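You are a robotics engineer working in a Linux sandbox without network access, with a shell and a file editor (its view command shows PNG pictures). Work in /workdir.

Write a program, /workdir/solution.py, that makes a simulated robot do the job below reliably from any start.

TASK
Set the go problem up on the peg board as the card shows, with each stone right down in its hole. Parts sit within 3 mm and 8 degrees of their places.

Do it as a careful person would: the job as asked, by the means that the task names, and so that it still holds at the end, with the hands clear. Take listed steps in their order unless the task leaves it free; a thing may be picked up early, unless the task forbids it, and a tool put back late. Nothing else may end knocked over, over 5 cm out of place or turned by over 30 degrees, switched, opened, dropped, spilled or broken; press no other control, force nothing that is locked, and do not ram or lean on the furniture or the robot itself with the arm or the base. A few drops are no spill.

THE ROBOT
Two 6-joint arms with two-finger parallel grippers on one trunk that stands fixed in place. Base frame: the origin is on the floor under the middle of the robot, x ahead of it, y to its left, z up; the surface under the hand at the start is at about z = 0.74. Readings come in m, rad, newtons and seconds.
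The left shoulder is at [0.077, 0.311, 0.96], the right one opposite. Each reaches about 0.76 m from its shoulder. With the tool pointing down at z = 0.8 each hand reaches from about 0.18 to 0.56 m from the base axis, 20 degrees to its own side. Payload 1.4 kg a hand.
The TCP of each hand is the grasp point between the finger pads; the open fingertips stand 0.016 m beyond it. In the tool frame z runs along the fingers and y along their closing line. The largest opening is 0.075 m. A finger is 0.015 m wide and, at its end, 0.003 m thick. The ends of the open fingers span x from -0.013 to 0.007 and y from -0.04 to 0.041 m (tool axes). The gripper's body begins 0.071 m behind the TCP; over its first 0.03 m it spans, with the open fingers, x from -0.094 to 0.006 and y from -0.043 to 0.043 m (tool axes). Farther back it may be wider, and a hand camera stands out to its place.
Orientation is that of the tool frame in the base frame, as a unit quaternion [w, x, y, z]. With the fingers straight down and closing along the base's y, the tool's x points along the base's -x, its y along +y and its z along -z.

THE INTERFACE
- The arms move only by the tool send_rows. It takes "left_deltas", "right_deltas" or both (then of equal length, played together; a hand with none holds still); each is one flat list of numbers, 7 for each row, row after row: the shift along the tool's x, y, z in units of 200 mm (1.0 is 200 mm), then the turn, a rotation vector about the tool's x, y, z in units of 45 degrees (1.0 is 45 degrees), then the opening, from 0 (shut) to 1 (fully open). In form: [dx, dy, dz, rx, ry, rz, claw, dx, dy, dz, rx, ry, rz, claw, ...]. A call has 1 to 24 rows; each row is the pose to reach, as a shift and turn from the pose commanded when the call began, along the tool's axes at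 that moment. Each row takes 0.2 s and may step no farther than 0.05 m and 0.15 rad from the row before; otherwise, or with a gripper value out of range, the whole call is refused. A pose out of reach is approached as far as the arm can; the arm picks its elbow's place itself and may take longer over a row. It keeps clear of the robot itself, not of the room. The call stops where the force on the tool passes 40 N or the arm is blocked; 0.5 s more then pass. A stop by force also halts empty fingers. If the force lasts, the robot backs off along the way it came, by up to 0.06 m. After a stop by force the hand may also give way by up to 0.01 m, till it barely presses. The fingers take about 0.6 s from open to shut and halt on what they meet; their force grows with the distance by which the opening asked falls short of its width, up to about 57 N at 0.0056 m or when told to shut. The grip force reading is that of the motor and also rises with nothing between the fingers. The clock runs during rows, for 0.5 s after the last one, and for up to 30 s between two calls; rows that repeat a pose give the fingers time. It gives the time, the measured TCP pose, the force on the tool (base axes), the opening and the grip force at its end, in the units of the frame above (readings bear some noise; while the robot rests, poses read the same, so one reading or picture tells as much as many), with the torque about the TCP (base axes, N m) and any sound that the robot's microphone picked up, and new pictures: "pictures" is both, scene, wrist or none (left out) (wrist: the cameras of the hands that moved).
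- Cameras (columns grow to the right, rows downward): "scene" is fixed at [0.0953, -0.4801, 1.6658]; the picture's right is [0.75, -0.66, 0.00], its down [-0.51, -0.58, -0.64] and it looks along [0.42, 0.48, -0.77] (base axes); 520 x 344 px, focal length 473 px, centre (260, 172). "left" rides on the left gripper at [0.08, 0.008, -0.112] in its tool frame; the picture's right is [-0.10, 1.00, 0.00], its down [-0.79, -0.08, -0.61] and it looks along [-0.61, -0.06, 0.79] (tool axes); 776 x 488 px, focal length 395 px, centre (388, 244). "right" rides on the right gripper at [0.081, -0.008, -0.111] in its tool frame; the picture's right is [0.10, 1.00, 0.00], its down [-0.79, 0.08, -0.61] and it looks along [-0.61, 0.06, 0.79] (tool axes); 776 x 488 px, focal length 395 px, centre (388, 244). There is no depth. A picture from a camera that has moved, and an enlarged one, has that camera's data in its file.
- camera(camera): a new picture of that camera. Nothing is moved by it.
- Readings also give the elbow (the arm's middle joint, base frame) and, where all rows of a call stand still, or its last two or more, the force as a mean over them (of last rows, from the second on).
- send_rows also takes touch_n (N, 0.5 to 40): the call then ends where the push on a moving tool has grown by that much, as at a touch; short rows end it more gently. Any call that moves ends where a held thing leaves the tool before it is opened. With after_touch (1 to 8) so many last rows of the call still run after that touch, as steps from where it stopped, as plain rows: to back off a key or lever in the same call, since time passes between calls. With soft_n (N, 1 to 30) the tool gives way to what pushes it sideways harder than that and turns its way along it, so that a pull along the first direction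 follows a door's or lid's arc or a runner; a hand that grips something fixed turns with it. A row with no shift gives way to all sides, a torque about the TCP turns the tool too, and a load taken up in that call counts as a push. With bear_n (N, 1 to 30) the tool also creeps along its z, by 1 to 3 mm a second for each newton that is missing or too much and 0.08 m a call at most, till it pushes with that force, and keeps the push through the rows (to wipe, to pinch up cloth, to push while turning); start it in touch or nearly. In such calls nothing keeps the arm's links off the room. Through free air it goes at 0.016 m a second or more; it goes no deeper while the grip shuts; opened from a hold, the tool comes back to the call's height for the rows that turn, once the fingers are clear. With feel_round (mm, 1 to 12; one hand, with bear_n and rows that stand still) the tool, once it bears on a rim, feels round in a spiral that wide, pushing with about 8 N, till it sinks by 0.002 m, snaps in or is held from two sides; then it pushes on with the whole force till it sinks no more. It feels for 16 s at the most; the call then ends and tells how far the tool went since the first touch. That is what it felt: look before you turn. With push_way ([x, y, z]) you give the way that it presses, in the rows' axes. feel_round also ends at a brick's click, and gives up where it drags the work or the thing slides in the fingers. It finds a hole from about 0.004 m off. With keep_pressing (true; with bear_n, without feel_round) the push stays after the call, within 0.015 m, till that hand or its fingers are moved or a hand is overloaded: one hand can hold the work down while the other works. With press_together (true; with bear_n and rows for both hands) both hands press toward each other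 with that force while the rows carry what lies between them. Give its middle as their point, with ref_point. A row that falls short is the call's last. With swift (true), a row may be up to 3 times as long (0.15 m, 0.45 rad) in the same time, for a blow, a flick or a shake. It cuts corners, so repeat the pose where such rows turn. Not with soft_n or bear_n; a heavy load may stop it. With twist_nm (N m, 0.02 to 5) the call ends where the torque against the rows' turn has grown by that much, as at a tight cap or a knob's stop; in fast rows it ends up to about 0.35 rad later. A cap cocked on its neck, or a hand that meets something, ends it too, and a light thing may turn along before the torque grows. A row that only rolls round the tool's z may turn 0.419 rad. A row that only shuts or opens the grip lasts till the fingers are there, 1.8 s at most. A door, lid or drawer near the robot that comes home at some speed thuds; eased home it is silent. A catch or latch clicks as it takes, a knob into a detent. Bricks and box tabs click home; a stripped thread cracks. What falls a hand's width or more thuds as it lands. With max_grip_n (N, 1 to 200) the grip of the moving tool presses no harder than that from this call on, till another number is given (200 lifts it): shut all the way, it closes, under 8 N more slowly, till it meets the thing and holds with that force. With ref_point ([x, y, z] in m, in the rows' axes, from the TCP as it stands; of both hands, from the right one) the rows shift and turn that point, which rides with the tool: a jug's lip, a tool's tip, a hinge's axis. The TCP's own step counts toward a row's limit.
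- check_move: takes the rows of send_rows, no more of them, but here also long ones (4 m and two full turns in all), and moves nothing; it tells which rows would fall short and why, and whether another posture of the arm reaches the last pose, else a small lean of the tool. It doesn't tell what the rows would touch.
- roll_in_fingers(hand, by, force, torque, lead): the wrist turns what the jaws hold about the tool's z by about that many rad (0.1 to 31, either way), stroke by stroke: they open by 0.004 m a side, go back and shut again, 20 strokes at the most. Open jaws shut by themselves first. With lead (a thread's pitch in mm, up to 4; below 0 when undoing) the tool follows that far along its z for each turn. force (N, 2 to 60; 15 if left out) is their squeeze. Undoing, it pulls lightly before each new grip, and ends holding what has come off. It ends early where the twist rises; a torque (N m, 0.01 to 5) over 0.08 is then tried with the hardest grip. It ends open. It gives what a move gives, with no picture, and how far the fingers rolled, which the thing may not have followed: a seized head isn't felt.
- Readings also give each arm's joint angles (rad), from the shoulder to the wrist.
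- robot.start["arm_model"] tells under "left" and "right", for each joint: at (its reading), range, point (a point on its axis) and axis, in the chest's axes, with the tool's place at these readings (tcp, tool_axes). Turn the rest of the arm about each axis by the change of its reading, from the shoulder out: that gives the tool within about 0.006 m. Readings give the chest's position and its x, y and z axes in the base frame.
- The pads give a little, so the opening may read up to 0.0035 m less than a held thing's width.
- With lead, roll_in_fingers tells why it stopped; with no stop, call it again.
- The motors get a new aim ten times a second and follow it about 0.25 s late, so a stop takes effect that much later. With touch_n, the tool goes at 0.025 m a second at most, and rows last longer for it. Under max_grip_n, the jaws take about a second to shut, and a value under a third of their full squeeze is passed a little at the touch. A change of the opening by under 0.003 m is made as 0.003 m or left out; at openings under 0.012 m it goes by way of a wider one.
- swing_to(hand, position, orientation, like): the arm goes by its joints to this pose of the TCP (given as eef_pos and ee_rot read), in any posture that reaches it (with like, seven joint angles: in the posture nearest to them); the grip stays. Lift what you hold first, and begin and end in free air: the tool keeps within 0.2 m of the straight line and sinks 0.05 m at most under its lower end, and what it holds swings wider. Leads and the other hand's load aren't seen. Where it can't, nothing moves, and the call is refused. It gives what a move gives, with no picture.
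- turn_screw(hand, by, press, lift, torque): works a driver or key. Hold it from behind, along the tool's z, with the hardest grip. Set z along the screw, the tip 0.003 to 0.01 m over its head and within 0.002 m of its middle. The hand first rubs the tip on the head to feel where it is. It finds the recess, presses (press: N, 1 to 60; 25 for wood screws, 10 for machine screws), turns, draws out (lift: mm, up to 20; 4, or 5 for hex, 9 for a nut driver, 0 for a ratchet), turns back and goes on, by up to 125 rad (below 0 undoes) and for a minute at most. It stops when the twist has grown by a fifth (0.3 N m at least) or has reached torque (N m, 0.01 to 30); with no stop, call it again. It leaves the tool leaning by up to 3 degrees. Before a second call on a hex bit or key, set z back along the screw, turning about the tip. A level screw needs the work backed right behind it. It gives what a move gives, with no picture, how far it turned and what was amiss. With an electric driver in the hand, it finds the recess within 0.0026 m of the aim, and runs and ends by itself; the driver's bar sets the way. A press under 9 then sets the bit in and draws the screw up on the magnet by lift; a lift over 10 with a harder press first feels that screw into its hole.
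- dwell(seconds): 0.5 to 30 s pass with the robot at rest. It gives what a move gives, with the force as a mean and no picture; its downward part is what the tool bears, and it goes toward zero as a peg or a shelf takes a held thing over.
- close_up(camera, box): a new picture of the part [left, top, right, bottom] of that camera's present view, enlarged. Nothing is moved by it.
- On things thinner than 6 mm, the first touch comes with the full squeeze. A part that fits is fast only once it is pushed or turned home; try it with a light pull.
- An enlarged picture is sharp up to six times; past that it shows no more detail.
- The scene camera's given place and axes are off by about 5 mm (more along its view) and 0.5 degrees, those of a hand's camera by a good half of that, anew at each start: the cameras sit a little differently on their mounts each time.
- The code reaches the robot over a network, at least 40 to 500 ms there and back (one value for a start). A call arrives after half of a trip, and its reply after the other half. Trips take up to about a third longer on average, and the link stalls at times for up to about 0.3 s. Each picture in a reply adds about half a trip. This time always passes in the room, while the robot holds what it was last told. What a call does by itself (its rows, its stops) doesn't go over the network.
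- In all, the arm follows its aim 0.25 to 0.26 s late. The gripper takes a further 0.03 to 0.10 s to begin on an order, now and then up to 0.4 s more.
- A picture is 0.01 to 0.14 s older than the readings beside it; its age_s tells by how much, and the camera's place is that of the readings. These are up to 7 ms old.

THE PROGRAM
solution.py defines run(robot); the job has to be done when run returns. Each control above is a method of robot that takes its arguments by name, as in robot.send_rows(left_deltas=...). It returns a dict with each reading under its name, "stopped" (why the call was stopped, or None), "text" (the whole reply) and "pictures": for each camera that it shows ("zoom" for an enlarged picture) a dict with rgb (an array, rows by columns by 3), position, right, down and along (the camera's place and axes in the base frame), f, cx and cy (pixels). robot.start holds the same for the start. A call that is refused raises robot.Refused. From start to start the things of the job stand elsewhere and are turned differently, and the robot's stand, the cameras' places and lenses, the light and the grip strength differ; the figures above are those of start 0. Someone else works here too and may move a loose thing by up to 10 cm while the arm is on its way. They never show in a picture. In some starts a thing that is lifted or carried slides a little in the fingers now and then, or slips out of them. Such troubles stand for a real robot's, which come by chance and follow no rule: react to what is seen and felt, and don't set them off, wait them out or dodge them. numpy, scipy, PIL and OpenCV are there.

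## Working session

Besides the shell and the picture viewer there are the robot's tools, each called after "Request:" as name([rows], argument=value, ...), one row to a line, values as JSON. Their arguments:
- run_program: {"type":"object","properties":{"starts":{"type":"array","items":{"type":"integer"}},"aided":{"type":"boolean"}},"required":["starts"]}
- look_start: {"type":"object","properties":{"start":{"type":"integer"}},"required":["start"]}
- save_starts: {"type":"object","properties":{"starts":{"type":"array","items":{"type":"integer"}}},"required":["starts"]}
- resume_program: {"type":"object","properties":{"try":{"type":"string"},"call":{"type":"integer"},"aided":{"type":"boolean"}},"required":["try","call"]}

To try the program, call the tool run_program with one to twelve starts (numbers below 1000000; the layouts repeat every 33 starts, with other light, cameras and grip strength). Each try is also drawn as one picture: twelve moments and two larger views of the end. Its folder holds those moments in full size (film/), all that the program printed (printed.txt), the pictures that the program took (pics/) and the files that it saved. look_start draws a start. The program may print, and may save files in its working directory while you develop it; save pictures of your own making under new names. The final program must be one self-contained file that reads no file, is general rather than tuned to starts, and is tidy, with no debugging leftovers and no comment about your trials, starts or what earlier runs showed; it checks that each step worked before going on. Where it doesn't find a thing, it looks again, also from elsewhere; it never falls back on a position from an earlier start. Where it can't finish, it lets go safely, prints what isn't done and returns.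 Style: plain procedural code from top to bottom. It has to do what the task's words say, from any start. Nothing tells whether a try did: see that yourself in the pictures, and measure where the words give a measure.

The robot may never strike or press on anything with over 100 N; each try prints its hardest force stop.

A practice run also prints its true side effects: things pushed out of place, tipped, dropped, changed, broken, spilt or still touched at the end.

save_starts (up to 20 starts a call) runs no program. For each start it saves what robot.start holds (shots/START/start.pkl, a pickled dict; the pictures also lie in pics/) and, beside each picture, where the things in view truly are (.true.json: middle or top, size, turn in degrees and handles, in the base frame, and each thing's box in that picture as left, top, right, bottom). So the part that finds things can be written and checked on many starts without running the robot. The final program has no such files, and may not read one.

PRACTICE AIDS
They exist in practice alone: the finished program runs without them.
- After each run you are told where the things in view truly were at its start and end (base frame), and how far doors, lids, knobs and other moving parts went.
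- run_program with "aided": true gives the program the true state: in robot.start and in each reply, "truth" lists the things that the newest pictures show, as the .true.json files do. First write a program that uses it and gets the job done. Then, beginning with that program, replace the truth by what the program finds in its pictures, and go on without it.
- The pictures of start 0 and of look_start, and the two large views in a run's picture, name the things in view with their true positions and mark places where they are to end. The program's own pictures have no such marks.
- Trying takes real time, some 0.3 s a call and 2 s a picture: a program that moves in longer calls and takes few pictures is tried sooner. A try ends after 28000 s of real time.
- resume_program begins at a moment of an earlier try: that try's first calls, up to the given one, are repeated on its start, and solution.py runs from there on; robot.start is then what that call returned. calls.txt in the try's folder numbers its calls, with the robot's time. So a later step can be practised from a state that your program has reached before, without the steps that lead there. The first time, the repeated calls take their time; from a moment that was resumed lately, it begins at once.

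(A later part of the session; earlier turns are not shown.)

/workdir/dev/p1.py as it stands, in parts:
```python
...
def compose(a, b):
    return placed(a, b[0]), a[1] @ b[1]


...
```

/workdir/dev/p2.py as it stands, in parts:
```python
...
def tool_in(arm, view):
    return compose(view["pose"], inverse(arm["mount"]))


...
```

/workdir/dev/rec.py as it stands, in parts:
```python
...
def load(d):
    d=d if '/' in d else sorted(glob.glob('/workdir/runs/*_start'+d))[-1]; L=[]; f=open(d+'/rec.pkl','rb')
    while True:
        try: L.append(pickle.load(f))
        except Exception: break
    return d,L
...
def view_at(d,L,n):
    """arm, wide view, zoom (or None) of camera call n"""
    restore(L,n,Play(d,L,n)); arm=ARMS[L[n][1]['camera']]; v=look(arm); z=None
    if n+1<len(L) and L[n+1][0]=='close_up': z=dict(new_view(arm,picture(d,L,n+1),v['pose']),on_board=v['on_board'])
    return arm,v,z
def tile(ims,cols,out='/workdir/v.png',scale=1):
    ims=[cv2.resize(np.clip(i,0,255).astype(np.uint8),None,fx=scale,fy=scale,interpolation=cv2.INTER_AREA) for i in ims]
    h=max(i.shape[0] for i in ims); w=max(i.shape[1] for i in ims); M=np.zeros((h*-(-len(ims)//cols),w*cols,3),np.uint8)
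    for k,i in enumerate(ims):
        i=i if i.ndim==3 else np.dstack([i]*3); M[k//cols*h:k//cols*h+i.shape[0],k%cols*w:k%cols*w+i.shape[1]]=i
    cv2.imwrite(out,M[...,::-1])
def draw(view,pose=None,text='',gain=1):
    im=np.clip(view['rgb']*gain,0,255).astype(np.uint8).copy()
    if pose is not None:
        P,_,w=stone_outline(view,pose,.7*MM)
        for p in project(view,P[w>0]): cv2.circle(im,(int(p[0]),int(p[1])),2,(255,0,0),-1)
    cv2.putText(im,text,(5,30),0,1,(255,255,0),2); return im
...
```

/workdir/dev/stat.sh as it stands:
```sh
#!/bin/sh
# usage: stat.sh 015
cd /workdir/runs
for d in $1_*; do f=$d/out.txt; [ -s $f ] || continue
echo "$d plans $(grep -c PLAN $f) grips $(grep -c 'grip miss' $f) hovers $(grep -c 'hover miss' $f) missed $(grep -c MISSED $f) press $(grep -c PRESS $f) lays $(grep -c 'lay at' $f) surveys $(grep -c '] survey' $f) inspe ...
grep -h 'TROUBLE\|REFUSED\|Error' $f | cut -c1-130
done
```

Request:
run_program(starts=[158,159,160,161,162,163,164,180,183,187])

```text
start 158: the program ran to its end; ended at 1183 s after 610 calls; force stops 0; side effects: none; picture: runs/018_start158/film.png
truly, at the start (base frame, m): go board middle [0.532, 0.024, 0.75], turned -89.0 degrees; black go stone middle [0.456, 0.292, 0.762], turned 90.0 degrees; black go stone middle [0.456, 0.248, 0.762], turned 90.0 degrees; black go stone middle [0.496, 0.324, 0.752], turned 9.0 degrees; black go stone middle [0.5, 0.248, 0.762], turned 90.0 degrees; black go stone middle [0.544, 0.292, 0.762], turned 90.0 degrees; black go stone middle [0.55, 0.212, 0.752], turned 108.0 degrees; white go stone middle [0.456, -0.188, 0.762], turned 90.0 degrees; white go stone middle [0.421, -0.251, 0.752], turned -103.0 degrees; white go stone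 middle [0.505, -0.155, 0.752], turned -104.0 degrees; white go stone middle [0.5, -0.232, 0.762], turned 90.0 degrees; white go stone middle [0.544, -0.188, 0.762], turned 90.0 degrees; white go stone middle [0.544, -0.232, 0.762], turned 90.0 degrees; white go stone middle [0.588, -0.188, 0.762], turned 90.0 degrees; black stone rack middle [0.522, 0.27, 0.75], turned -90.0 degrees; white stone rack middle [0.522, -0.21, 0.75], turned -90.0 degrees
truly, at the end (base frame, m): go board middle [0.532, 0.024, 0.75], turned -89.0 degrees; black go stone middle [0.412, 0.022, 0.761], turned 23.0 degrees; black go stone middle [0.471, 0.053, 0.761], turned -88.0 degrees; black go stone middle [0.5, 0.114, 0.761], turned 175.0 degrees; black go stone middle [0.471, 0.083, 0.761], turned 0.0 degrees; black go stone middle [0.442, 0.022, 0.761], turned 106.0 degrees; black go stone middle [0.44, 0.112, 0.761], turned -101.0 degrees; white go stone middle [0.531, 0.084, 0.761], turned 68.0 degrees; white go stone middle [0.56, 0.115, 0.761], turned -77.0 degrees; white go stone middle [0.5, 0.084, 0.761], turned -172.0 degrees; white go stone middle [0.442, -0.008, 0.761], turned 67.0 degrees; white go stone middle [0.472, 0.023, 0.761], turned -173.0 degrees; white go stone middle [0.473, -0.037, 0.761], turned 151.0 degrees; white go stone middle [0.501, 0.023, 0.761], turned 7.0 degrees; black stone rack middle [0.522, 0.271, 0.75], turned -90.0 degrees; white stone rack middle [0.522, -0.21, 0.75], turned -90.0 degrees
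the problem is set up

start 159: the program ran to its end; ended at 1575 s after 904 calls; force stops 0; side effects: none; picture: runs/018_start159/film.png
truly, at the start (base frame, m): go board middle [0.539, 0.024, 0.75], turned -89.0 degrees; black go stone middle [0.465, 0.291, 0.762], turned 86.0 degrees; black go stone middle [0.429, 0.271, 0.75], turned 40.0 degrees; black go stone middle [0.509, 0.288, 0.762], turned 86.0 degrees; black go stone middle [0.506, 0.244, 0.762], turned 86.0 degrees; black go stone middle [0.553, 0.285, 0.762], turned 86.0 degrees; black go stone middle [0.571, 0.197, 0.752], turned -57.0 degrees; white go stone middle [0.462, -0.19, 0.762], turned 92.0 degrees; white go stone middle [0.426, -0.249, 0.752], turned -49.0 degrees; white go stone middle [0.506, -0.189, 0.762], turned 92.0 degrees; white go stone middle [0.507, -0.233, 0.762], turned 92.0 degrees; white go stone middle [0.55, -0.188, 0.762], turned 92.0 degrees; white go stone middle [0.551, -0.231, 0.762], turned 92.0 degrees; white go stone middle [0.594, -0.186, 0.762], turned 92.0 degrees; black stone rack middle [0.53, 0.265, 0.75], turned -94.0 degrees; white stone rack middle [0.529, -0.21, 0.75], turned -88.0 degrees
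truly, at the end (base frame, m): go board middle [0.539, 0.024, 0.75], turned -89.0 degrees; black go stone middle [0.478, 0.053, 0.761], turned -22.0 degrees; black go stone middle [0.449, 0.023, 0.761], turned -171.0 degrees; black go stone middle [0.478, 0.083, 0.761], turned -84.0 degrees; black go stone middle [0.507, 0.113, 0.761], turned 122.0 degrees; black go stone middle [0.419, 0.021, 0.761], turned 61.0 degrees; black go stone middle [0.447, 0.112, 0.761], turned -80.0 degrees; white go stone middle [0.508, 0.084, 0.761], turned 174.0 degrees; white go stone middle [0.567, 0.115, 0.761], turned 150.0 degrees; white go stone middle [0.538, 0.085, 0.761], turned 73.0 degrees; white go stone middle [0.45, -0.008, 0.761], turned 96.0 degrees; white go stone middle [0.479, 0.023, 0.761], turned 81.0 degrees; white go stone middle [0.48, -0.037, 0.761], turned 36.0 degrees; white go stone middle [0.509, 0.024, 0.761], turned 126.0 degrees; black stone rack middle [0.53, 0.264, 0.75], turned -94.0 degrees; white stone rack middle [0.53, -0.209, 0.75], turned -88.0 degrees
a stone that was laid down is not there
a black stone is not where it was
the problem is set up

start 160: the program ran to its end; ended at 973 s after 583 calls; force stops 0; side effects: none; picture: runs/018_start160/film.png
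truly, at the start (base frame, m): go board middle [0.527, -0.131, 0.75], turned -90.0 degrees; black go stone middle [0.47, 0.178, 0.752], turned -129.0 degrees; black go stone middle [0.507, 0.114, 0.762], turned 89.0 degrees; black go stone middle [0.552, 0.157, 0.762], turned 89.0 degrees; black go stone middle [0.551, 0.113, 0.762], turned 89.0 degrees; black go stone middle [0.596, 0.156, 0.762], turned 89.0 degrees; black go stone middle [0.595, 0.112, 0.762], turned 89.0 degrees; white go stone middle [0.445, -0.333, 0.762], turned 92.0 degrees; white go stone middle [0.447, -0.377, 0.762], turned 92.0 degrees; white go stone middle [0.489, -0.331, 0.762], turned 92.0 degrees; white go stone middle [0.491, -0.375, 0.762], turned 92.0 degrees; white go stone middle [0.533, -0.33, 0.762], turned 92.0 degrees; white go stone middle [0.535, -0.374, 0.762], turned 92.0 degrees; white go stone middle [0.577, -0.328, 0.762], turned 92.0 degrees; white stone rack middle [0.512, -0.353, 0.75], turned -88.0 degrees
truly, at the end (base frame, m): go board middle [0.527, -0.131, 0.75], turned -90.0 degrees; black go stone middle [0.438, -0.041, 0.761], turned 173.0 degrees; black go stone middle [0.498, -0.041, 0.761], turned 107.0 degrees; black go stone middle [0.407, -0.131, 0.761], turned -11.0 degrees; black go stone middle [0.468, -0.071, 0.761], turned 127.0 degrees; black go stone middle [0.437, -0.131, 0.761], turned 54.0 degrees; black go stone middle [0.468, -0.101, 0.761], turned 33.0 degrees; white go stone middle [0.497, -0.071, 0.761], turned 30.0 degrees; white go stone middle [0.467, -0.191, 0.761], turned 142.0 degrees; white go stone middle [0.557, -0.042, 0.761], turned 105.0 degrees; white go stone middle [0.497, -0.131, 0.761], turned 6.0 degrees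; white go stone middle [0.527, -0.071, 0.761], turned 74.0 degrees; white go stone middle [0.437, -0.161, 0.761], turned 142.0 degrees; white go stone middle [0.467, -0.131, 0.761], turned -8.0 degrees; white stone rack middle [0.512, -0.352, 0.75], turned -88.0 degrees
the problem is set up

start 161: the program ran to its end; ended at 1180 s after 613 calls; force stops 0; side effects: none; picture: runs/018_start161/film.png
truly, at the start (base frame, m): go board middle [0.493, -0.115, 0.75], turned -92.0 degrees; black go stone middle [0.432, 0.142, 0.762], turned 101.0 degrees; black go stone middle [0.44, 0.099, 0.762], turned 101.0 degrees; black go stone middle [0.475, 0.15, 0.762], turned 101.0 degrees; black go stone middle [0.484, 0.107, 0.762], turned 101.0 degrees; black go stone middle [0.518, 0.159, 0.762], turned 101.0 degrees; black go stone middle [0.527, 0.116, 0.762], turned 101.0 degrees; white go stone middle [0.457, -0.406, 0.752], turned -153.0 degrees; white go stone middle [0.502, -0.374, 0.762], turned 90.0 degrees; white go stone middle [0.546, -0.33, 0.762], turned 90.0 degrees; white go stone middle [0.595, -0.437, 0.747], turned 139.0 degrees; white go stone middle [0.59, -0.33, 0.762], turned 90.0 degrees; white stone rack middle [0.524, -0.352, 0.75], turned -90.0 degrees; black stone rack middle [0.501, 0.133, 0.75], turned -79.0 degrees
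truly, at the end (base frame, m): go board middle [0.493, -0.115, 0.75], turned -92.0 degrees; black go stone middle [0.434, -0.083, 0.761], turned 91.0 degrees; black go stone middle [0.406, -0.023, 0.761], turned -164.0 degrees; black go stone middle [0.373, -0.112, 0.761], turned 7.0 degrees; black go stone middle [0.466, -0.025, 0.761], turned 132.0 degrees; black go stone middle [0.403, -0.113, 0.761], turned 92.0 degrees; black go stone middle [0.435, -0.053, 0.761], turned 127.0 degrees; white go stone middle [0.494, -0.055, 0.761], turned 156.0 degrees; white go stone middle [0.525, -0.026, 0.761], turned -59.0 degrees; white go stone middle [0.433, -0.113, 0.761], turned 36.0 degrees; white go stone middle [0.431, -0.173, 0.761], turned 43.0 degrees; white go stone middle [0.462, -0.114, 0.761], turned -138.0 degrees; white go stone middle [0.465, -0.054, 0.761], turned 43.0 degrees; white go stone middle [0.402, -0.142, 0.761], turned -3.0 degrees; white stone rack middle [0.524, -0.352, 0.75], turned -90.0 degrees
the problem is set up

start 162: the program ran to its end; ended at 1257 s after 561 calls; force stops 0; side effects: none; picture: runs/018_start162/film.png
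truly, at the start (base frame, m): go board middle [0.5, -0.028, 0.75], turned -89.0 degrees; black go stone middle [0.432, 0.207, 0.752], turned 28.0 degrees; black go stone middle [0.478, 0.186, 0.762], turned 107.0 degrees; black go stone middle [0.507, 0.241, 0.762], turned 107.0 degrees; black go stone middle [0.52, 0.199, 0.762], turned 107.0 degrees; black go stone middle [0.549, 0.254, 0.762], turned 107.0 degrees; black go stone middle [0.562, 0.212, 0.762], turned 107.0 degrees; white go stone middle [0.455, -0.236, 0.762], turned 91.0 degrees; white go stone middle [0.456, -0.28, 0.762], turned 91.0 degrees; white go stone middle [0.499, -0.235, 0.762], turned 91.0 degrees; white go stone middle [0.5, -0.279, 0.762], turned 91.0 degrees; white go stone middle [0.543, -0.235, 0.762], turned 91.0 degrees; white go stone middle [0.544, -0.279, 0.762], turned 91.0 degrees; white go stone middle [0.587, -0.234, 0.762], turned 91.0 degrees; black stone rack middle [0.535, 0.227, 0.75], turned -73.0 degrees; white stone rack middle [0.522, -0.257, 0.75], turned -89.0 degrees
truly, at the end (base frame, m): go board middle [0.435, -0.031, 0.75], turned -90.0 degrees; black go stone middle [0.344, 0.058, 0.761], turned -116.0 degrees; black go stone middle [0.404, 0.058, 0.761], turned 65.0 degrees; black go stone middle [0.375, -0.001, 0.761], turned 109.0 degrees; black go stone middle [0.374, 0.028, 0.761], turned 148.0 degrees; black go stone middle [0.345, -0.032, 0.761], turned 72.0 degrees; black go stone middle [0.315, -0.032, 0.761], turned 81.0 degrees; white go stone middle [0.464, 0.058, 0.761], turned -123.0 degrees; white go stone middle [0.434, 0.029, 0.761], turned 116.0 degrees; white go stone middle [0.404, 0.028, 0.761], turned 176.0 degrees; white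 go stone middle [0.405, -0.032, 0.761], turned -144.0 degrees; white go stone middle [0.374, -0.031, 0.761], turned 18.0 degrees; white go stone middle [0.375, -0.092, 0.761], turned 94.0 degrees; white go stone middle [0.344, -0.062, 0.761], turned 146.0 degrees; white stone rack middle [0.522, -0.257, 0.75], turned -89.0 degrees; black stone rack middle [0.535, 0.227, 0.75], turned -73.0 degrees
the problem is set up

start 163: the program ran to its end; ended at 2145 s after 1122 calls; force stops 0; side effects: none; picture: runs/018_start163/film.png
truly, at the start (base frame, m): go board middle [0.574, 0.023, 0.75], turned -88.0 degrees; black go stone middle [0.52, 0.377, 0.749], turned -27.0 degrees; black go stone middle [0.485, 0.259, 0.762], turned 79.0 degrees; black go stone middle [0.537, 0.294, 0.762], turned 79.0 degrees; black go stone middle [0.528, 0.251, 0.762], turned 79.0 degrees; black go stone middle [0.58, 0.286, 0.762], turned 79.0 degrees; black go stone middle [0.571, 0.242, 0.762], turned 79.0 degrees; white go stone middle [0.51, -0.191, 0.762], turned 92.0 degrees; white go stone middle [0.512, -0.235, 0.762], turned 92.0 degrees; white go stone middle [0.546, -0.146, 0.752], turned -157.0 degrees; white go stone middle [0.556, -0.234, 0.762], turned 92.0 degrees; white go stone middle [0.598, -0.188, 0.762], turned 92.0 degrees; white go stone middle [0.6, -0.232, 0.762], turned 92.0 degrees; white go stone middle [0.642, -0.186, 0.762], turned 92.0 degrees; white stone rack middle [0.577, -0.211, 0.75], turned -88.0 degrees
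truly, at the end (base frame, m): go board middle [0.574, 0.023, 0.75], turned -88.0 degrees; black go stone middle [0.481, 0.111, 0.761], turned 84.0 degrees; black go stone middle [0.541, 0.112, 0.761], turned 116.0 degrees; black go stone middle [0.454, 0.019, 0.761], turned 56.0 degrees; black go stone middle [0.513, 0.051, 0.761], turned -56.0 degrees; black go stone middle [0.483, 0.021, 0.761], turned 63.0 degrees; black go stone middle [0.512, 0.082, 0.761], turned 70.0 degrees; white go stone middle [0.601, 0.115, 0.761], turned 129.0 degrees; white go stone middle [0.544, 0.023, 0.761], turned 107.0 degrees; white go stone middle [0.516, -0.038, 0.761], turned -72.0 degrees; white go stone middle [0.485, -0.009, 0.761], turned 167.0 degrees; white go stone middle [0.541, 0.083, 0.761], turned 167.0 degrees; white go stone middle [0.513, 0.022, 0.761], turned 175.0 degrees; white go stone middle [0.572, 0.084, 0.761], turned 130.0 degrees; black stone rack middle [0.554, 0.268, 0.75], turned -101.0 degrees
a stone that was laid down is not there
the problem is set up

start 164: the program ran to its end; ended at 1889 s after 1113 calls; force stops 0; side effects: none; picture: runs/018_start164/film.png
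truly, at the start (base frame, m): go board middle [0.526, 0.019, 0.75], turned -91.0 degrees; black go stone middle [0.474, 0.302, 0.762], turned 81.0 degrees; black go stone middle [0.467, 0.259, 0.762], turned 81.0 degrees; black go stone middle [0.517, 0.296, 0.762], turned 81.0 degrees; black go stone middle [0.511, 0.252, 0.762], turned 81.0 degrees; black go stone middle [0.561, 0.289, 0.762], turned 81.0 degrees; black go stone middle [0.538, 0.185, 0.752], turned 128.0 degrees; white go stone middle [0.456, -0.188, 0.762], turned 90.0 degrees; white go stone middle [0.398, -0.245, 0.752], turned 12.0 degrees; white go stone middle [0.515, -0.14, 0.752], turned -121.0 degrees; white go stone middle [0.544, -0.188, 0.762], turned 90.0 degrees; white go stone middle [0.544, -0.232, 0.762], turned 90.0 degrees; white go stone middle [0.588, -0.188, 0.762], turned 90.0 degrees; white stone rack middle [0.522, -0.21, 0.75], turned -90.0 degrees; black stone rack middle [0.536, 0.271, 0.75], turned -99.0 degrees
truly, at the end (base frame, m): go board middle [0.526, 0.019, 0.75], turned -91.0 degrees; black go stone middle [0.436, 0.02, 0.761], turned 87.0 degrees; black go stone middle [0.467, 0.08, 0.761], turned 141.0 degrees; black go stone middle [0.467, 0.05, 0.761], turned 101.0 degrees; black go stone middle [0.497, 0.11, 0.761], turned -71.0 degrees; black go stone middle [0.406, 0.021, 0.761], turned 57.0 degrees; black go stone middle [0.437, 0.11, 0.761], turned -165.0 degrees; white go stone middle [0.526, 0.079, 0.761], turned 140.0 degrees; white go stone middle [0.557, 0.109, 0.761], turned -84.0 degrees; white go stone middle [0.465, -0.04, 0.761], turned 179.0 degrees; white go stone middle [0.497, 0.08, 0.761], turned 40.0 degrees; white go stone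 middle [0.466, 0.02, 0.761], turned 124.0 degrees; white go stone middle [0.435, -0.009, 0.761], turned 103.0 degrees; white go stone middle [0.495, 0.019, 0.761], turned 42.0 degrees; black stone rack middle [0.535, 0.271, 0.75], turned -99.0 degrees; white stone rack middle [0.523, -0.21, 0.75], turned -90.0 degrees
a stone that was laid down is not there
the problem is set up

start 180: the program ran to its end; ended at 3897 s after 1685 calls; force stops 0; side effects: none; picture: runs/018_start180/film.png
truly, at the start (base frame, m): go board middle [0.539, -0.01, 0.75], turned -88.0 degrees; black go stone middle [0.457, 0.275, 0.752], turned -72.0 degrees; black go stone middle [0.437, 0.204, 0.752], turned 13.0 degrees; black go stone middle [0.535, 0.248, 0.762], turned 90.0 degrees; black go stone middle [0.534, 0.204, 0.762], turned 90.0 degrees; black go stone middle [0.579, 0.248, 0.762], turned 90.0 degrees; black go stone middle [0.578, 0.204, 0.762], turned 90.0 degrees; white go stone middle [0.445, -0.237, 0.762], turned 91.0 degrees; white go stone middle [0.446, -0.281, 0.762], turned 91.0 degrees; white go stone middle [0.509, -0.202, 0.752], turned 133.0 degrees; white go stone middle [0.502, -0.317, 0.752], turned -157.0 degrees; white go stone middle [0.561, -0.2, 0.752], turned 141.0 degrees; white go stone middle [0.534, -0.28, 0.762], turned 91.0 degrees; white go stone middle [0.577, -0.235, 0.762], turned 91.0 degrees; white stone rack middle [0.512, -0.258, 0.75], turned -89.0 degrees; black stone rack middle [0.557, 0.226, 0.75], turned -90.0 degrees
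truly, at the end (base frame, m): go board middle [0.539, -0.01, 0.75], turned -88.0 degrees; black go stone middle [0.445, 0.077, 0.761], turned -39.0 degrees; black go stone middle [0.505, 0.079, 0.761], turned -74.0 degrees; black go stone middle [0.419, -0.015, 0.761], turned -57.0 degrees; black go stone middle [0.478, 0.018, 0.761], turned 133.0 degrees; black go stone middle [0.449, -0.014, 0.761], turned 74.0 degrees; black go stone middle [0.477, 0.048, 0.761], turned 36.0 degrees; white go stone middle [0.479, -0.012, 0.761], turned 81.0 degrees; white go stone middle [0.566, 0.081, 0.761], turned 83.0 degrees; white go stone middle [0.509, -0.011, 0.761], turned 137.0 degrees; white go stone middle [0.481, -0.072, 0.761], turned -125.0 degrees; white go stone middle [0.45, -0.043, 0.761], turned 162.0 degrees; white go stone middle [0.537, 0.05, 0.761], turned 105.0 degrees; white go stone middle [0.507, 0.049, 0.761], turned 113.0 degrees; white stone rack middle [0.512, -0.258, 0.75], turned -89.0 degrees; black stone rack middle [0.556, 0.227, 0.75], turned -90.0 degrees
the right arm stopped: stopped in row 14 (right hand): the held thing left the tool; the commanded pose is now the measured one
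the left arm stopped: stopped in row 6 (left hand): the held thing left the tool; the commanded pose is now the measured one
a stone that was laid down is not there
a white stone is not where it was
a move of the right arm was refused: it found no way there; nothing moved
the right arm stopped: it could not go on
the right arm stopped: stopped in row 6 (right hand): the held thing left the tool; the commanded pose is now the measured one
the problem is set up

start 183: the program ran to its end; ended at 1343 s after 764 calls; force stops 0; side effects: none; picture: runs/018_start183/film.png
truly, at the start (base frame, m): go board middle [0.507, -0.067, 0.75], turned -95.0 degrees; black go stone middle [0.388, 0.166, 0.752], turned 156.0 degrees; black go stone middle [0.473, 0.152, 0.762], turned 101.0 degrees; black go stone middle [0.508, 0.204, 0.762], turned 101.0 degrees; black go stone middle [0.469, 0.103, 0.748], turned -134.0 degrees; black go stone middle [0.551, 0.212, 0.762], turned 101.0 degrees; black go stone middle [0.559, 0.169, 0.762], turned 101.0 degrees; white go stone middle [0.437, -0.298, 0.762], turned 98.0 degrees; white go stone middle [0.443, -0.342, 0.762], turned 98.0 degrees; white go stone middle [0.48, -0.292, 0.762], turned 98.0 degrees; white go stone middle [0.499, -0.37, 0.752], turned 134.0 degrees; white go stone middle [0.524, -0.287, 0.762], turned 98.0 degrees; white go stone middle [0.53, -0.33, 0.762], turned 98.0 degrees; white go stone middle [0.567, -0.281, 0.762], turned 98.0 degrees; white stone rack middle [0.505, -0.311, 0.75], turned -82.0 degrees; black stone rack middle [0.534, 0.186, 0.75], turned -79.0 degrees
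truly, at the end (base frame, m): go board middle [0.428, -0.078, 0.75], turned -95.0 degrees; black go stone middle [0.345, 0.02, 0.761], turned 86.0 degrees; black go stone middle [0.373, -0.013, 0.761], turned 90.0 degrees; black go stone middle [0.371, -0.043, 0.761], turned -2.0 degrees; black go stone middle [0.405, 0.015, 0.761], turned -64.0 degrees; black go stone middle [0.338, -0.071, 0.761], turned 68.0 degrees; black go stone middle [0.309, -0.068, 0.761], turned -55.0 degrees; white go stone middle [0.403, -0.015, 0.761], turned 70.0 degrees; white go stone middle [0.398, -0.075, 0.761], turned 154.0 degrees; white go stone middle [0.432, -0.018, 0.761], turned 176.0 degrees; white go stone middle [0.465, 0.01, 0.761], turned -25.0 degrees; white go stone middle [0.368, -0.073, 0.761], turned -117.0 degrees; white go stone middle [0.363, -0.133, 0.761], turned 87.0 degrees; white go stone middle [0.336, -0.1, 0.761], turned 78.0 degrees; white stone rack middle [0.505, -0.311, 0.75], turned -82.0 degrees; black stone rack middle [0.533, 0.187, 0.75], turned -79.0 degrees
the right arm stopped: stopped in row 10 (right hand): the held thing left the tool; the commanded pose is now the measured one
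the problem is set up

start 187: the program ran to its end; ended at 1028 s after 599 calls; force stops 0; side effects: none; picture: runs/018_start187/film.png
truly, at the start (base frame, m): go board middle [0.56, 0.09, 0.75], turned -88.0 degrees; black go stone middle [0.504, 0.34, 0.762], turned 89.0 degrees; black go stone middle [0.503, 0.296, 0.762], turned 89.0 degrees; black go stone middle [0.541, 0.371, 0.752], turned 72.0 degrees; black go stone middle [0.547, 0.294, 0.762], turned 89.0 degrees; black go stone middle [0.592, 0.337, 0.762], turned 89.0 degrees; black go stone middle [0.591, 0.293, 0.762], turned 89.0 degrees; white go stone middle [0.495, -0.145, 0.762], turned 94.0 degrees; white go stone middle [0.539, -0.142, 0.762], turned 94.0 degrees; white go stone middle [0.542, -0.185, 0.762], turned 94.0 degrees; white go stone middle [0.583, -0.138, 0.762], turned 94.0 degrees; white go stone middle [0.586, -0.182, 0.762], turned 94.0 degrees; white go stone middle [0.627, -0.135, 0.762], turned 94.0 degrees; black stone rack middle [0.569, 0.316, 0.75], turned -91.0 degrees; white stone rack middle [0.562, -0.162, 0.75], turned -86.0 degrees
truly, at the end (base frame, m): go board middle [0.56, 0.09, 0.75], turned -88.0 degrees; black go stone middle [0.44, 0.086, 0.761], turned 150.0 degrees; black go stone middle [0.526, 0.179, 0.761], turned -79.0 degrees; black go stone middle [0.467, 0.177, 0.761], turned -127.0 degrees; black go stone middle [0.498, 0.148, 0.761], turned 92.0 degrees; black go stone middle [0.47, 0.087, 0.761], turned 55.0 degrees; black go stone middle [0.499, 0.118, 0.761], turned 2.0 degrees; white go stone middle [0.587, 0.181, 0.761], turned -175.0 degrees; white go stone middle [0.53, 0.089, 0.761], turned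 -180.0 degrees; white go stone middle [0.528, 0.149, 0.761], turned -80.0 degrees; white go stone middle [0.471, 0.056, 0.761], turned 16.0 degrees; white go stone middle [0.558, 0.15, 0.761], turned 167.0 degrees; white go stone middle [0.502, 0.028, 0.761], turned 150.0 degrees; white go stone middle [0.5, 0.088, 0.761], turned 97.0 degrees; black stone rack middle [0.57, 0.317, 0.75], turned -91.0 degrees
the problem is set up
```

```bash
cd /workdir; dev/stat.sh 018 | cut -c1-170; for s in 162 183; do echo == $s; grep -n 'misfit\|board off' runs/018_start$s/out.txt | cut -c1-170; done; for s in 159 163 164; do echo == $s; grep -B9 -A7 'TROUBLE' runs/018_start$s/out.txt | grep -v 'sink\|board off\|look_round' | cut -c1-175; done
```

```text
018_start158 plans 13 grips 16 hovers 36 missed 0 press 0 lays 0 surveys 2 inspects 5 notexact 0 troubles 0 seat 0.6 0.8 
018_start159 plans 19 grips 25 hovers 40 missed 0 press 0 lays 4 surveys 4 inspects 9 notexact 0 troubles 2 seat 0.9 1.0 
[633 #352] TROUBLE a stone that was laid down is not there
[818 #437] TROUBLE a black stone is not where it was
018_start160 plans 13 grips 19 hovers 42 missed 1 press 0 lays 0 surveys 2 inspects 1 notexact 0 troubles 0 seat 0.8 0.8 
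018_start161 plans 14 grips 18 hovers 34 missed 0 press 0 lays 2 surveys 2 inspects 3 notexact 0 troubles 0 seat 0.7 0.7 
018_start162 plans 13 grips 15 hovers 37 missed 0 press 0 lays 0 surveys 2 inspects 1 notexact 0 troubles 0 seat 0.8 0.8 
018_start163 plans 27 grips 34 hovers 35 missed 0 press 0 lays 17 surveys 3 inspects 17 notexact 0 troubles 1 seat 0.6 0.8 
[948 #471] TROUBLE a stone that was laid down is not there
018_start164 plans 27 grips 34 hovers 38 missed 0 press 0 lays 19 surveys 3 inspects 18 notexact 0 troubles 1 seat 0.7 0.8 
[681 #382] TROUBLE a stone that was laid down is not there
018_start180 plans 34 grips 42 hovers 40 missed 0 press 0 lays 20 surveys 8 inspects 24 notexact 0 troubles 7 seat 0.8 0.8 
[557 #226] TROUBLE the right arm stopped: stopped in row 14 (right hand): the held thing left the tool; the commanded pose is now 
[936 #387] TROUBLE the left arm stopped: stopped in row 6 (left hand): the held thing left the tool; the commanded pose is now the
[1237 #510] TROUBLE a stone that was laid down is not there
[1459 #596] TROUBLE a white stone is not where it was
[2182 #908] REFUSED swing_to it found no way there; nothing moved
[2182 #908] TROUBLE a move of the right arm was refused: it found no way there; nothing moved
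[2216 #924] TROUBLE in recover the right arm stopped: it could not go on
[3228 #1414] TROUBLE the right arm stopped: stopped in row 6 (right hand): the held thing left the tool; the commanded pose is now
018_start183 plans 17 grips 18 hovers 39 missed 0 press 0 lays 3 surveys 3 inspects 6 notexact 1 troubles 1 seat 0.8 1.1 
[619 #327] TROUBLE the right arm stopped: stopped in row 10 (right hand): the held thing left the tool; the commanded pose is now 
018_start187 plans 15 grips 23 hovers 39 missed 0 press 0 lays 0 surveys 2 inspects 1 notexact 0 troubles 0 seat 1.0 1.0 
== 162
1:[21 #10] left misfit 41.1 4 joint [-0.006  3.629 -8.645  7.361 -1.019 -5.155] tips True [ 0.483 -0.046  0.76 ]
2:[21 #10] right misfit 41.1 0 joint [0. 0. 0. 0. 0. 0.] tips False [ 0.483 -0.046  0.76 ]
3:[80 #33] left misfit 1.2 9 joint [ 0.     0.131 -0.047  2.794 -0.273 -2.401] tips True [ 0.425 -0.029  0.76 ]
4:[138 #54] right misfit 1.7 8 joint [ 1.116 -0.287  0.177 -2.094  1.086  1.707] tips True [ 0.435 -0.019  0.76 ]
6:[155 #62] board off [-0.589 -0.281  0.176 -0.544 -0.232 -0.051]
232:[1045 #485] board off [-0.208 -0.477 -0.145 -0.231 -0.502 -0.295]
== 183
1:[38 #20] left misfit 1.6 9 joint [ 0.    -0.162  0.388 -0.024  0.767 -0.645] tips True [ 0.508 -0.064  0.76 ]
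2:[78 #39] right misfit 1.8 8 joint [-1.051 -0.343  0.287  0.185  1.464 -1.651] tips True [ 0.507 -0.066  0.76 ]
4:[90 #46] board off [-0.317 -0.5    0.052 -0.172 -0.377  0.029]
46:[450 #229] board off [-79.942 -11.141  -0.165 -79.645 -10.889  -0.019]
101:[628 #333] board off [ 0.841  0.327 -0.176  0.419 -0.029 -0.604]
285:[1198 #695] board off [ 0.378  0.218 -0.793  0.298  0.151 -1.069]
== 159
[594 #328] grip miss [-1.071  1.042 -0.008] z 0.7 lag [-0.962  0.818  2.753]
[596 #329] shut gap 17.0 expect [-1.107  0.937 12.991] [-67.66   0.25]
[600 #332] held black match 0.61 size 57 at [-2.742  0.076 13.65 ] lean [-70.6     1.827] gap 17.0  pics/374_zoom.png
[600 #332] lay at [0.434 0.056 0.77 ] tilt 59
[607 #336] held black match 0.61 size 57 at [-2.848  0.024 13.807] lean [-70.969   0.413] gap 17.0  pics/378_zoom.png
[633 #352] inspect [0.434 0.056 0.77 ] -> white [0.432 0.066 0.767] tilt 89 match 0.03 pics/395_zoom.png
[633 #352] TROUBLE a stone that was laid down is not there
[633 #352] stones bR bR bR bR wR wR wR wR wR wR wB6 bB2 racks 2
[784 #421] survey 0 racks [array([0.52 , 0.288, 0.761]), array([ 0.542, -0.186,  0.761])] known 12 open [array([0.44 , 0.082]), array([0.726, 0.204])]
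[807 #431] inspect [0.44  0.082 0.768] -> black [0.441 0.08  0.769] tilt 56 match 0.47 pics/478_zoom.png
[807 #431] stones bR bR bR bR wR wR wR wR wR wR wB6 bB2 b56 racks 2
[807 #431] PLAN black [0.441 0.08  0.77 ] tilt 56 -> B4 left cost 1.60 lean [-47.5   0. ] gap 26
[813 #434] refind black match 0.50 size 78 off [ 1.314 -2.059 -4.525] dz -4.5 axis 5.9 B pics/481_zoom.png
[818 #437] refind black match 0.48 size 84 off [-1.673  2.     3.43 ] dz 0.5 axis 17.4 B pics/484_zoom.png
[818 #437] TROUBLE a black stone is not where it was
[822 #439] stones bR bR bR bR wR wR wR wR wR wR wB6 bB2 racks 2
[955 #509] survey 0 racks [array([0.521, 0.289, 0.761]), array([ 0.542, -0.186,  0.761])] known 12 open [array([0.44, 0.08]), array([0.708, 0.228])]
[980 #520] inspect [0.44  0.08  0.768] -> black [0.441 0.081 0.769] tilt 56 match 0.54 pics/571_zoom.png
[980 #520] stones bR bR bR bR wR wR wR wR wR wR wB6 bB2 b56 racks 2
[980 #520] PLAN black [0.497 0.266 0.766] tilt 0 -> B4 left cost 0.57 lean [22.5  0. ] gap 26
== 163
[887 #440] lay at [ 0.36 -0.08  0.75] tilt 59
[897 #445] held white match 0.53 size 51 at [ 0.945 -0.051 11.743] lean [-52.637   0.024] gap 16.9  pics/495_zoom.png
[897 #445] lay at [ 0.36 -0.08  0.75] tilt 59
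[908 #450] held white match 0.28 size 65 at [ 0.041 -0.028 13.493] lean [-17.002  63.414] gap 16.6 full pics/500_zoom.png
[908 #450] lay at [ 0.36 -0.12  0.75] tilt 59
[919 #455] held white match 0.49 size 53 at [ 0.922 -0.005 11.831] lean [-10.932  34.332] gap 16.6  pics/506_zoom.png
[948 #471] inspect [ 0.36 -0.12  0.75] -> white [ 0.365 -0.121  0.757] tilt 27 match -0.09 pics/522_zoom.png
[948 #471] TROUBLE a stone that was laid down is not there
[948 #471] stones bR bR bR bR bR wR wR wR wR wR wR racks 2
[1127 #552] survey 0 racks [array([0.571, 0.249, 0.761]), array([ 0.575, -0.23 ,  0.761])] known 11 open [array([0.604, 0.316]), array([ 0.364, -0.102])]
[1152 #562] inspect [0.604 0.316 0.753] -> black [0.606 0.316 0.747] tilt 90 match 0.52 pics/617_zoom.png
[1174 #572] inspect [ 0.364 -0.102  0.753] -> white [ 0.363 -0.103  0.749] tilt 57 match 0.50 pics/627_zoom.png
[1174 #572] stones bR bR bR bR bR wR wR wR wR wR wR b90 w57 racks 2
== 164
[638 #354] lay at [ 0.418 -0.091  0.77 ] tilt 59
[645 #358] held white match 0.41 size 57 at [-2.026 -0.221 12.525] lean [-70.894  10.588] gap 16.2 full pics/401_zoom.png
[645 #358] lay at [ 0.418 -0.091  0.77 ] tilt 59
[650 #362] held white match 0.52 size 53 at [-0.655  0.007 10.991] lean [-62.29    5.542] gap 16.2  pics/406_zoom.png
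[650 #362] lay at [ 0.418 -0.091  0.77 ] tilt 59
[655 #366] held white match 0.25 size 92 at [-0.846 -0.034 11.083] lean [169.289  21.801] gap 16.2 full pics/410_zoom.png
[681 #382] inspect [ 0.418 -0.091  0.77 ] -> white [ 0.412 -0.086  0.765] tilt 33 match 0.06 pics/426_zoom.png
[681 #382] TROUBLE a stone that was laid down is not there
[681 #382] stones bR bR bR bR bR wR wR wR wR b179 w1 w180 racks 2
[825 #453] survey 0 racks [array([ 0.518, -0.221,  0.761]), array([0.543, 0.261, 0.761])] known 13 open []
[825 #453] stones bR bR bR bR bR wR wR wR wR b179 w1 w180 wJ2? racks 2
[825 #453] PLAN white [ 0.433 -0.107  0.765] tilt 0 -> B6 left cost 0.57 lean [22.5  0. ] gap 26
[841 #457] refind white match 0.48 size 102 off [ 0.208 -0.169  3.837] dz 3.8 axis 0.0 B pics/505_zoom.png
```

```bash
cd /workdir; for s in 163 164; do echo == $s; grep 'PLAN\|lay at\|inspect\|shut gap\|held.*full\|TROUBLE' runs/018_start$s/out.txt | awk '/PLAN/{n++} n<15' | sed 's/pics.*//; s/  */ /g' | cut -c1-140 | head -75; done
```

```text
== 163
[271 #122] inspect [0.536 0.358 0.753] -> black [0.538 0.358 0.75 ] tilt 92 match 0.23 
[300 #134] inspect [ 0.544 -0.162 0.753] -> white [ 0.546 -0.162 0.75 ] tilt 123 match 0.48 
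[300 #134] PLAN white [ 0.546 -0.162 0.75 ] tilt 123 -> B6 right cost 2.72 lean [-122.5 0. ] gap 26
[321 #143] shut gap 16.9 expect [ 0.057 -0.047 11.519] [-122.574 0.341]
[325 #146] lay at [ 0.36 -0.12 0.75] tilt 123
[369 #169] inspect [ 0.36 -0.12 0.75] -> white [ 0.356 -0.125 0.749] tilt 122 match 0.42 
[369 #169] PLAN white [ 0.356 -0.125 0.75 ] tilt 122 -> B6 right cost 2.19 lean [92.5 0. ] gap 26
[385 #176] shut gap 16.4 expect [-0.668 0.335 12.329] [92.402 0.157]
[389 #179] held white match 0.39 size 88 at [-0.488 -0.043 12.549] lean [92.513 0.261] gap 16.4 full 
[389 #179] lay at [ 0.36 -0.12 0.75] tilt 59
[430 #201] inspect [ 0.36 -0.12 0.75] -> white [ 0.362 -0.12 0.749] tilt 58 match 0.46 
[430 #201] PLAN white [ 0.362 -0.12 0.75 ] tilt 58 -> B6 right cost 1.62 lean [52.5 0. ] gap 26
[448 #210] shut gap 16.4 expect [-0.482 -0.005 10.55 ] [52.231 0.128]
[452 #213] lay at [ 0.36 -0.12 0.75] tilt 59
[486 #232] inspect [ 0.36 -0.12 0.75] -> white [ 0.361 -0.12 0.748] tilt 58 match 0.48 
[486 #232] PLAN white [ 0.361 -0.12 0.75 ] tilt 58 -> B6 right cost 1.60 lean [-67.5 0. ] gap 26
[501 #239] shut gap 16.4 expect [ 0.184 -0.071 10.154] [-67.363 0.046]
[505 #242] lay at [ 0.36 -0.12 0.75] tilt 59
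[540 #262] inspect [ 0.36 -0.12 0.75] -> white [ 0.359 -0.12 0.748] tilt 58 match 0.44 
[540 #262] PLAN white [ 0.359 -0.12 0.75 ] tilt 58 -> B6 right cost 1.61 lean [-67.5 0. ] gap 26
[558 #270] shut gap 16.4 expect [ 0.222 0.02 10.94 ] [-67.713 0.06 ]
[562 #273] lay at [ 0.36 -0.12 0.75] tilt 59
[604 #295] inspect [ 0.36 -0.12 0.75] -> white [ 0.36 -0.119 0.748] tilt 58 match 0.45 
[604 #295] PLAN white [ 0.36 -0.119 0.75 ] tilt 58 -> B6 right cost 1.60 lean [57.5 0. ] gap 26
[618 #302] shut gap 16.4 expect [-0.259 -0.278 11.578] [57.629 0.171]
[622 #305] lay at [ 0.36 -0.08 0.75] tilt 59
[660 #326] inspect [ 0.36 -0.08 0.75] -> white [ 0.36 -0.08 0.749] tilt 58 match 0.51 
[660 #326] PLAN white [ 0.36 -0.08 0.75] tilt 58 -> B6 right cost 1.60 lean [-67.5 0. ] gap 26
[675 #333] shut gap 16.4 expect [-0.126 -0.428 10.607] [-67.405 0.138]
[679 #336] lay at [ 0.36 -0.12 0.75] tilt 59
[713 #356] inspect [ 0.36 -0.12 0.75] -> white [ 0.36 -0.119 0.749] tilt 58 match 0.45 
[713 #356] PLAN white [ 0.36 -0.119 0.75 ] tilt 58 -> B6 right cost 1.61 lean [-72.5 0. ] gap 26
[731 #364] shut gap 16.4 expect [ 0.082 -0.304 11.107] [-72.362 0.099]
[735 #367] lay at [ 0.36 -0.12 0.75] tilt 59
[739 #370] held white match 0.46 size 53 at [-0.305 -0.018 11.685] lean [-71.944 0.935] gap 16.4 full 
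[770 #387] inspect [ 0.36 -0.12 0.75] -> white [ 0.36 -0.119 0.748] tilt 58 match 0.46 
[770 #387] PLAN white [ 0.36 -0.119 0.75 ] tilt 58 -> B6 right cost 1.61 lean [-52.5 0. ] gap 26
[788 #395] shut gap 16.4 expect [-0.097 -0.721 11.202] [-52.526 0.239]
[792 #398] lay at [ 0.36 -0.12 0.75] tilt 59
[802 #402] held white match 0.43 size 48 at [-0.719 0.079 11.252] lean [-5.884 5.685] gap 16.1 full 
[802 #402] lay at [ 0.475 -0.042 0.77 ] tilt 59
[815 #407] lay at [ 0.36 -0.08 0.75] tilt 59
[826 #412] held white match 0.42 size 64 at [-2.886 -0.038 14.587] lean [-8.128 53.779] gap 16.4 full 
[863 #429] inspect [ 0.36 -0.08 0.75] -> white [ 0.366 -0.078 0.749] tilt 57 match 0.43 
[863 #429] PLAN white [ 0.366 -0.078 0.75 ] tilt 57 -> B6 right cost 1.61 lean [-52.5 0. ] gap 26
[883 #437] shut gap 16.6 expect [ 0.783 -0.289 12.112] [-52.311 0.047]
[887 #440] lay at [ 0.36 -0.08 0.75] tilt 59
[897 #445] lay at [ 0.36 -0.08 0.75] tilt 59
[908 #450] held white match 0.28 size 65 at [ 0.041 -0.028 13.493] lean [-17.002 63.414] gap 16.6 full 
[908 #450] lay at [ 0.36 -0.12 0.75] tilt 59
[948 #471] inspect [ 0.36 -0.12 0.75] -> white [ 0.365 -0.121 0.757] tilt 27 match -0.09 
[948 #471] TROUBLE a stone that was laid down is not there
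[1152 #562] inspect [0.604 0.316 0.753] -> black [0.606 0.316 0.747] tilt 90 match 0.52 
[1174 #572] inspect [ 0.364 -0.102 0.753] -> white [ 0.363 -0.103 0.749] tilt 57 match 0.50 
[1174 #572] PLAN white [ 0.363 -0.103 0.75 ] tilt 57 -> B6 right cost 1.60 lean [-62.5 0. ] gap 26
[1193 #580] shut gap 16.4 expect [ 0.399 0.145 10.898] [-62.492 0.125]
[1197 #583] lay at [ 0.36 -0.12 0.75] tilt 59
[1231 #603] inspect [ 0.36 -0.12 0.75] -> white [ 0.36 -0.12 0.749] tilt 58 match 0.45 
[1231 #603] PLAN white [ 0.36 -0.12 0.75] tilt 58 -> B6 right cost 1.61 lean [57.5 0. ] gap 26
[1249 #611] shut gap 16.4 expect [ 0.332 -0.154 11.101] [57.577 0.11 ]
[1253 #614] lay at [ 0.36 -0.08 0.75] tilt 59
[1257 #617] held white match 0.44 size 93 at [ 0.155 -0.12 10.81 ] lean [57.328 0.066] gap 16.4 full 
[1290 #634] inspect [ 0.36 -0.08 0.75] -> white [ 0.36 -0.08 0.749] tilt 58 match 0.48 
[1290 #634] PLAN black [0.606 0.316 0.749] tilt 90 -> B2 left cost 2.02 lean [92.5 0. ] gap 26
[1319 #645] shut gap 16.4 expect [-0.495 -1.199 13.704] [92.607 0.164]
[1323 #648] lay at [0.36 0.08 0.75] tilt 59
[1356 #667] inspect [0.36 0.08 0.75] -> black [0.364 0.08 0.749] tilt 58 match 0.55 
[1356 #667] PLAN black [0.364 0.08 0.75 ] tilt 58 -> B2 left cost 0.43 lean [32.5 0. ] gap 26
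[1385 #679] shut gap 16.1 expect [ 1.576 -0.657 14.901] [32.751 0.15 ]
== 164
[225 #113] inspect [0.544 0.178 0.753] -> black [0.544 0.176 0.746] tilt 179 match 0.51 
[249 #124] inspect [ 0.512 -0.272 0.753] -> white [ 0.512 -0.272 0.755] tilt 1 match 0.59 
[269 #135] inspect [ 0.39 -0.25 0.753] -> white [ 0.392 -0.253 0.747] tilt 179 match 0.48 
[289 #145] inspect [ 0.512 -0.148 0.753] -> white [ 0.513 -0.149 0.748] tilt 180 match 0.53 
[289 #145] PLAN white [ 0.392 -0.253 0.748] tilt 179 -> B6 right cost 3.23 lean [-157.5 0. ] gap 26
[304 #152] shut gap 16.5 expect [ 1.398 -0.208 10.699] [-157.443 0.028]
[308 #155] lay at [ 0.418 -0.091 0.77 ] tilt 123
[337 #175] inspect [ 0.418 -0.091 0.77 ] -> white [ 0.42 -0.091 0.769] tilt 122 match 0.52 
[337 #175] PLAN white [ 0.42 -0.091 0.77 ] tilt 122 -> B6 right cost 1.71 lean [-92.5 0. ] gap 26
[356 #183] shut gap 16.2 expect [-0.046 -0.343 10.977] [-92.579 0.021]
[359 #186] lay at [ 0.32 -0.12 0.75] tilt 59
[387 #204] inspect [ 0.32 -0.12 0.75] -> white [ 0.32 -0.12 0.748] tilt 58 match 0.51 
[387 #204] PLAN white [ 0.32 -0.12 0.75] tilt 58 -> B6 right cost 1.60 lean [-52.5 0. ] gap 26
[405 #212] shut gap 16.2 expect [ 0.246 0.4 11.039] [-52.318 0.332]
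[409 #215] lay at [ 0.418 -0.091 0.77 ] tilt 59
[417 #219] lay at [ 0.419 -0.061 0.77 ] tilt 59
[421 #223] lay at [ 0.418 -0.091 0.77 ] tilt 59
[426 #227] held white match 0.44 size 68 at [ 0.437 -0.423 10.712] lean [ 5.065 20.332] gap 16.2 full 
[454 #242] inspect [ 0.418 -0.091 0.77 ] -> white [ 0.419 -0.097 0.768] tilt 90 match 0.50 
[454 #242] PLAN white [ 0.419 -0.097 0.769] tilt 90 -> B6 right cost 1.62 lean [-82.5 0. ] gap 26
[469 #249] shut gap 16.2 expect [-1.212 -0.443 10.404] [-82.826 0.051]
[472 #252] lay at [ 0.418 -0.091 0.77 ] tilt 59
[505 #272] inspect [ 0.418 -0.091 0.77 ] -> white [ 0.418 -0.091 0.77 ] tilt 58 match 0.50 
[505 #272] PLAN white [ 0.418 -0.091 0.77 ] tilt 58 -> B6 right cost 1.60 lean [-62.5 0. ] gap 26
[523 #280] shut gap 16.2 expect [-0.199 -0.689 11.514] [-62.441 0.094]
[525 #283] held white match 0.53 size 47 at [ 0.236 -0.062 10.985] lean [-61.906 0.739] gap 16.2 full 
[525 #283] lay at [ 0.418 -0.091 0.77 ] tilt 59
[530 #286] held white match 0.47 size 47 at [ 0.256 -0.043 10.941] lean [-61.731 0.602] gap 16.2 full 
[553 #302] inspect [ 0.418 -0.091 0.77 ] -> white [ 0.418 -0.09 0.77 ] tilt 58 match 0.51 
[553 #302] PLAN white [ 0.418 -0.09 0.77 ] tilt 58 -> B6 right cost 1.61 lean [-62.5 0. ] gap 26
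[583 #318] shut gap 16.2 expect [ 0.121 -0.636 11.076] [-62.34 0.295]
[586 #321] held white match 0.52 size 47 at [ 0.34 -0.067 10.381] lean [-61.56 0.904] gap 16.2 full 
[586 #321] lay at [ 0.419 -0.061 0.77 ] tilt 59
[589 #324] held white match 0.47 size 53 at [ 0.446 -0.157 10.105] lean [-69.092 7.736] gap 16.2 full 
[589 #324] lay at [ 0.418 -0.091 0.77 ] tilt 59
[620 #343] inspect [ 0.418 -0.091 0.77 ] -> white [ 0.416 -0.093 0.769] tilt 58 match 0.50 
[620 #343] PLAN white [ 0.416 -0.093 0.77 ] tilt 58 -> B6 right cost 1.60 lean [-57.5 0. ] gap 26
[635 #351] shut gap 16.2 expect [-0.133 -1.067 11.195] [-57.425 0.024]
[638 #354] lay at [ 0.418 -0.091 0.77 ] tilt 59
[645 #358] held white match 0.41 size 57 at [-2.026 -0.221 12.525] lean [-70.894 10.588] gap 16.2 full 
[645 #358] lay at [ 0.418 -0.091 0.77 ] tilt 59
[650 #362] lay at [ 0.418 -0.091 0.77 ] tilt 59
[655 #366] held white match 0.25 size 92 at [-0.846 -0.034 11.083] lean [169.289 21.801] gap 16.2 full 
[681 #382] inspect [ 0.418 -0.091 0.77 ] -> white [ 0.412 -0.086 0.765] tilt 33 match 0.06 
[681 #382] TROUBLE a stone that was laid down is not there
[825 #453] PLAN white [ 0.433 -0.107 0.765] tilt 0 -> B6 left cost 0.57 lean [22.5 0. ] gap 26
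[847 #461] shut gap 16.2 expect [ 0.253 0.241 14.371] [22.401 0.116]
[851 #464] held white match 0.54 size 81 at [ 3.286 -0.034 8.963] lean [-169.023 1.467] gap 16.2 full 
[851 #464] lay at [0.424 0.089 0.769] tilt 169
[882 #483] inspect [0.424 0.089 0.769] -> white [0.425 0.09 0.768] tilt 180 match 0.50 
[882 #483] PLAN white [0.425 0.09 0.768] tilt 180 -> B6 right cost 3.24 lean [-157.5 0. ] gap 26
[911 #497] shut gap 16.5 expect [ 0.628 0.252 11.544] [-157.603 0.013]
[914 #500] lay at [ 0.32 -0.12 0.75] tilt 123
[948 #520] inspect [ 0.32 -0.12 0.75] -> white [ 0.321 -0.116 0.749] tilt 122 match 0.44 
[948 #520] PLAN white [ 0.321 -0.116 0.75 ] tilt 122 -> B6 left cost 1.74 lean [-92.5 0. ] gap 26
[971 #530] shut gap 16.2 expect [-1.703 -1.004 13.108] [-92.517 0.145]
[975 #533] lay at [0.424 0.089 0.77 ] tilt 59
[1007 #554] inspect [0.424 0.089 0.77 ] -> white [0.425 0.089 0.769] tilt 58 match 0.50 
[1007 #554] PLAN white [0.425 0.089 0.77 ] tilt 58 -> B6 left cost 0.37 lean [32.5 0. ] gap 26
[1020 #561] shut gap 16.2 expect [ 0.295 0.214 14.544] [32.721 0.053]
[1040 #577] PLAN black [0.544 0.176 0.748] tilt 179 -> B2 left cost 3.35 lean [-157.5 0. ] gap 26
[1054 #585] shut gap 16.2 expect [ 0.604 -0.268 11.926] [-157.402 0.09 ]
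[1058 #588] lay at [0.425 0.119 0.77 ] tilt 123
[1085 #606] inspect [0.425 0.119 0.77 ] -> black [0.426 0.121 0.769] tilt 122 match 0.55 
[1085 #606] PLAN black [0.426 0.121 0.77 ] tilt 122 -> B2 left cost 1.76 lean [92.5 0. ] gap 26
[1100 #613] shut gap 16.5 expect [-0.012 -0.328 10.651] [92.453 0.304]
[1102 #616] lay at [0.32 0.12 0.75] tilt 59
[1139 #637] inspect [0.32 0.12 0.75] -> black [0.322 0.119 0.748] tilt 58 match 0.53 
[1139 #637] PLAN black [0.322 0.119 0.75 ] tilt 58 -> B2 left cost 0.40 lean [32.5 0. ] gap 26
[1157 #645] shut gap 16.2 expect [ 0.104 0.876 14.031] [32.498 0.311]
```

```bash
cd /workdir; cat > /tmp/e4.py <<'E'
exec(open('/workdir/dev/rec.py').read())
def log(*a): pass
ims=[]
for s,ns in (('163',(398,402,407,412)),('163',(440,445,450,455)),('164',(215,219,223,227)),('164',(354,358,362,366))):
    d,L=load('/workdir/runs/018_start'+s)
    for n in ns:
        arm,v,z=view_at(d,L,n-1); m=n+1
        while L[m][0]!='send_rows': m+=1
        held=L[m][3][0][1][arm['name']]['held']
        ims.append(draw(z,compose(tool_in(arm,v),held['pose']),'%s:%d'%(s,n),1.5)[:,140:640])
tile(ims,4,scale=.62)
E
python3 /tmp/e4.py
```

```text
(no output)
```

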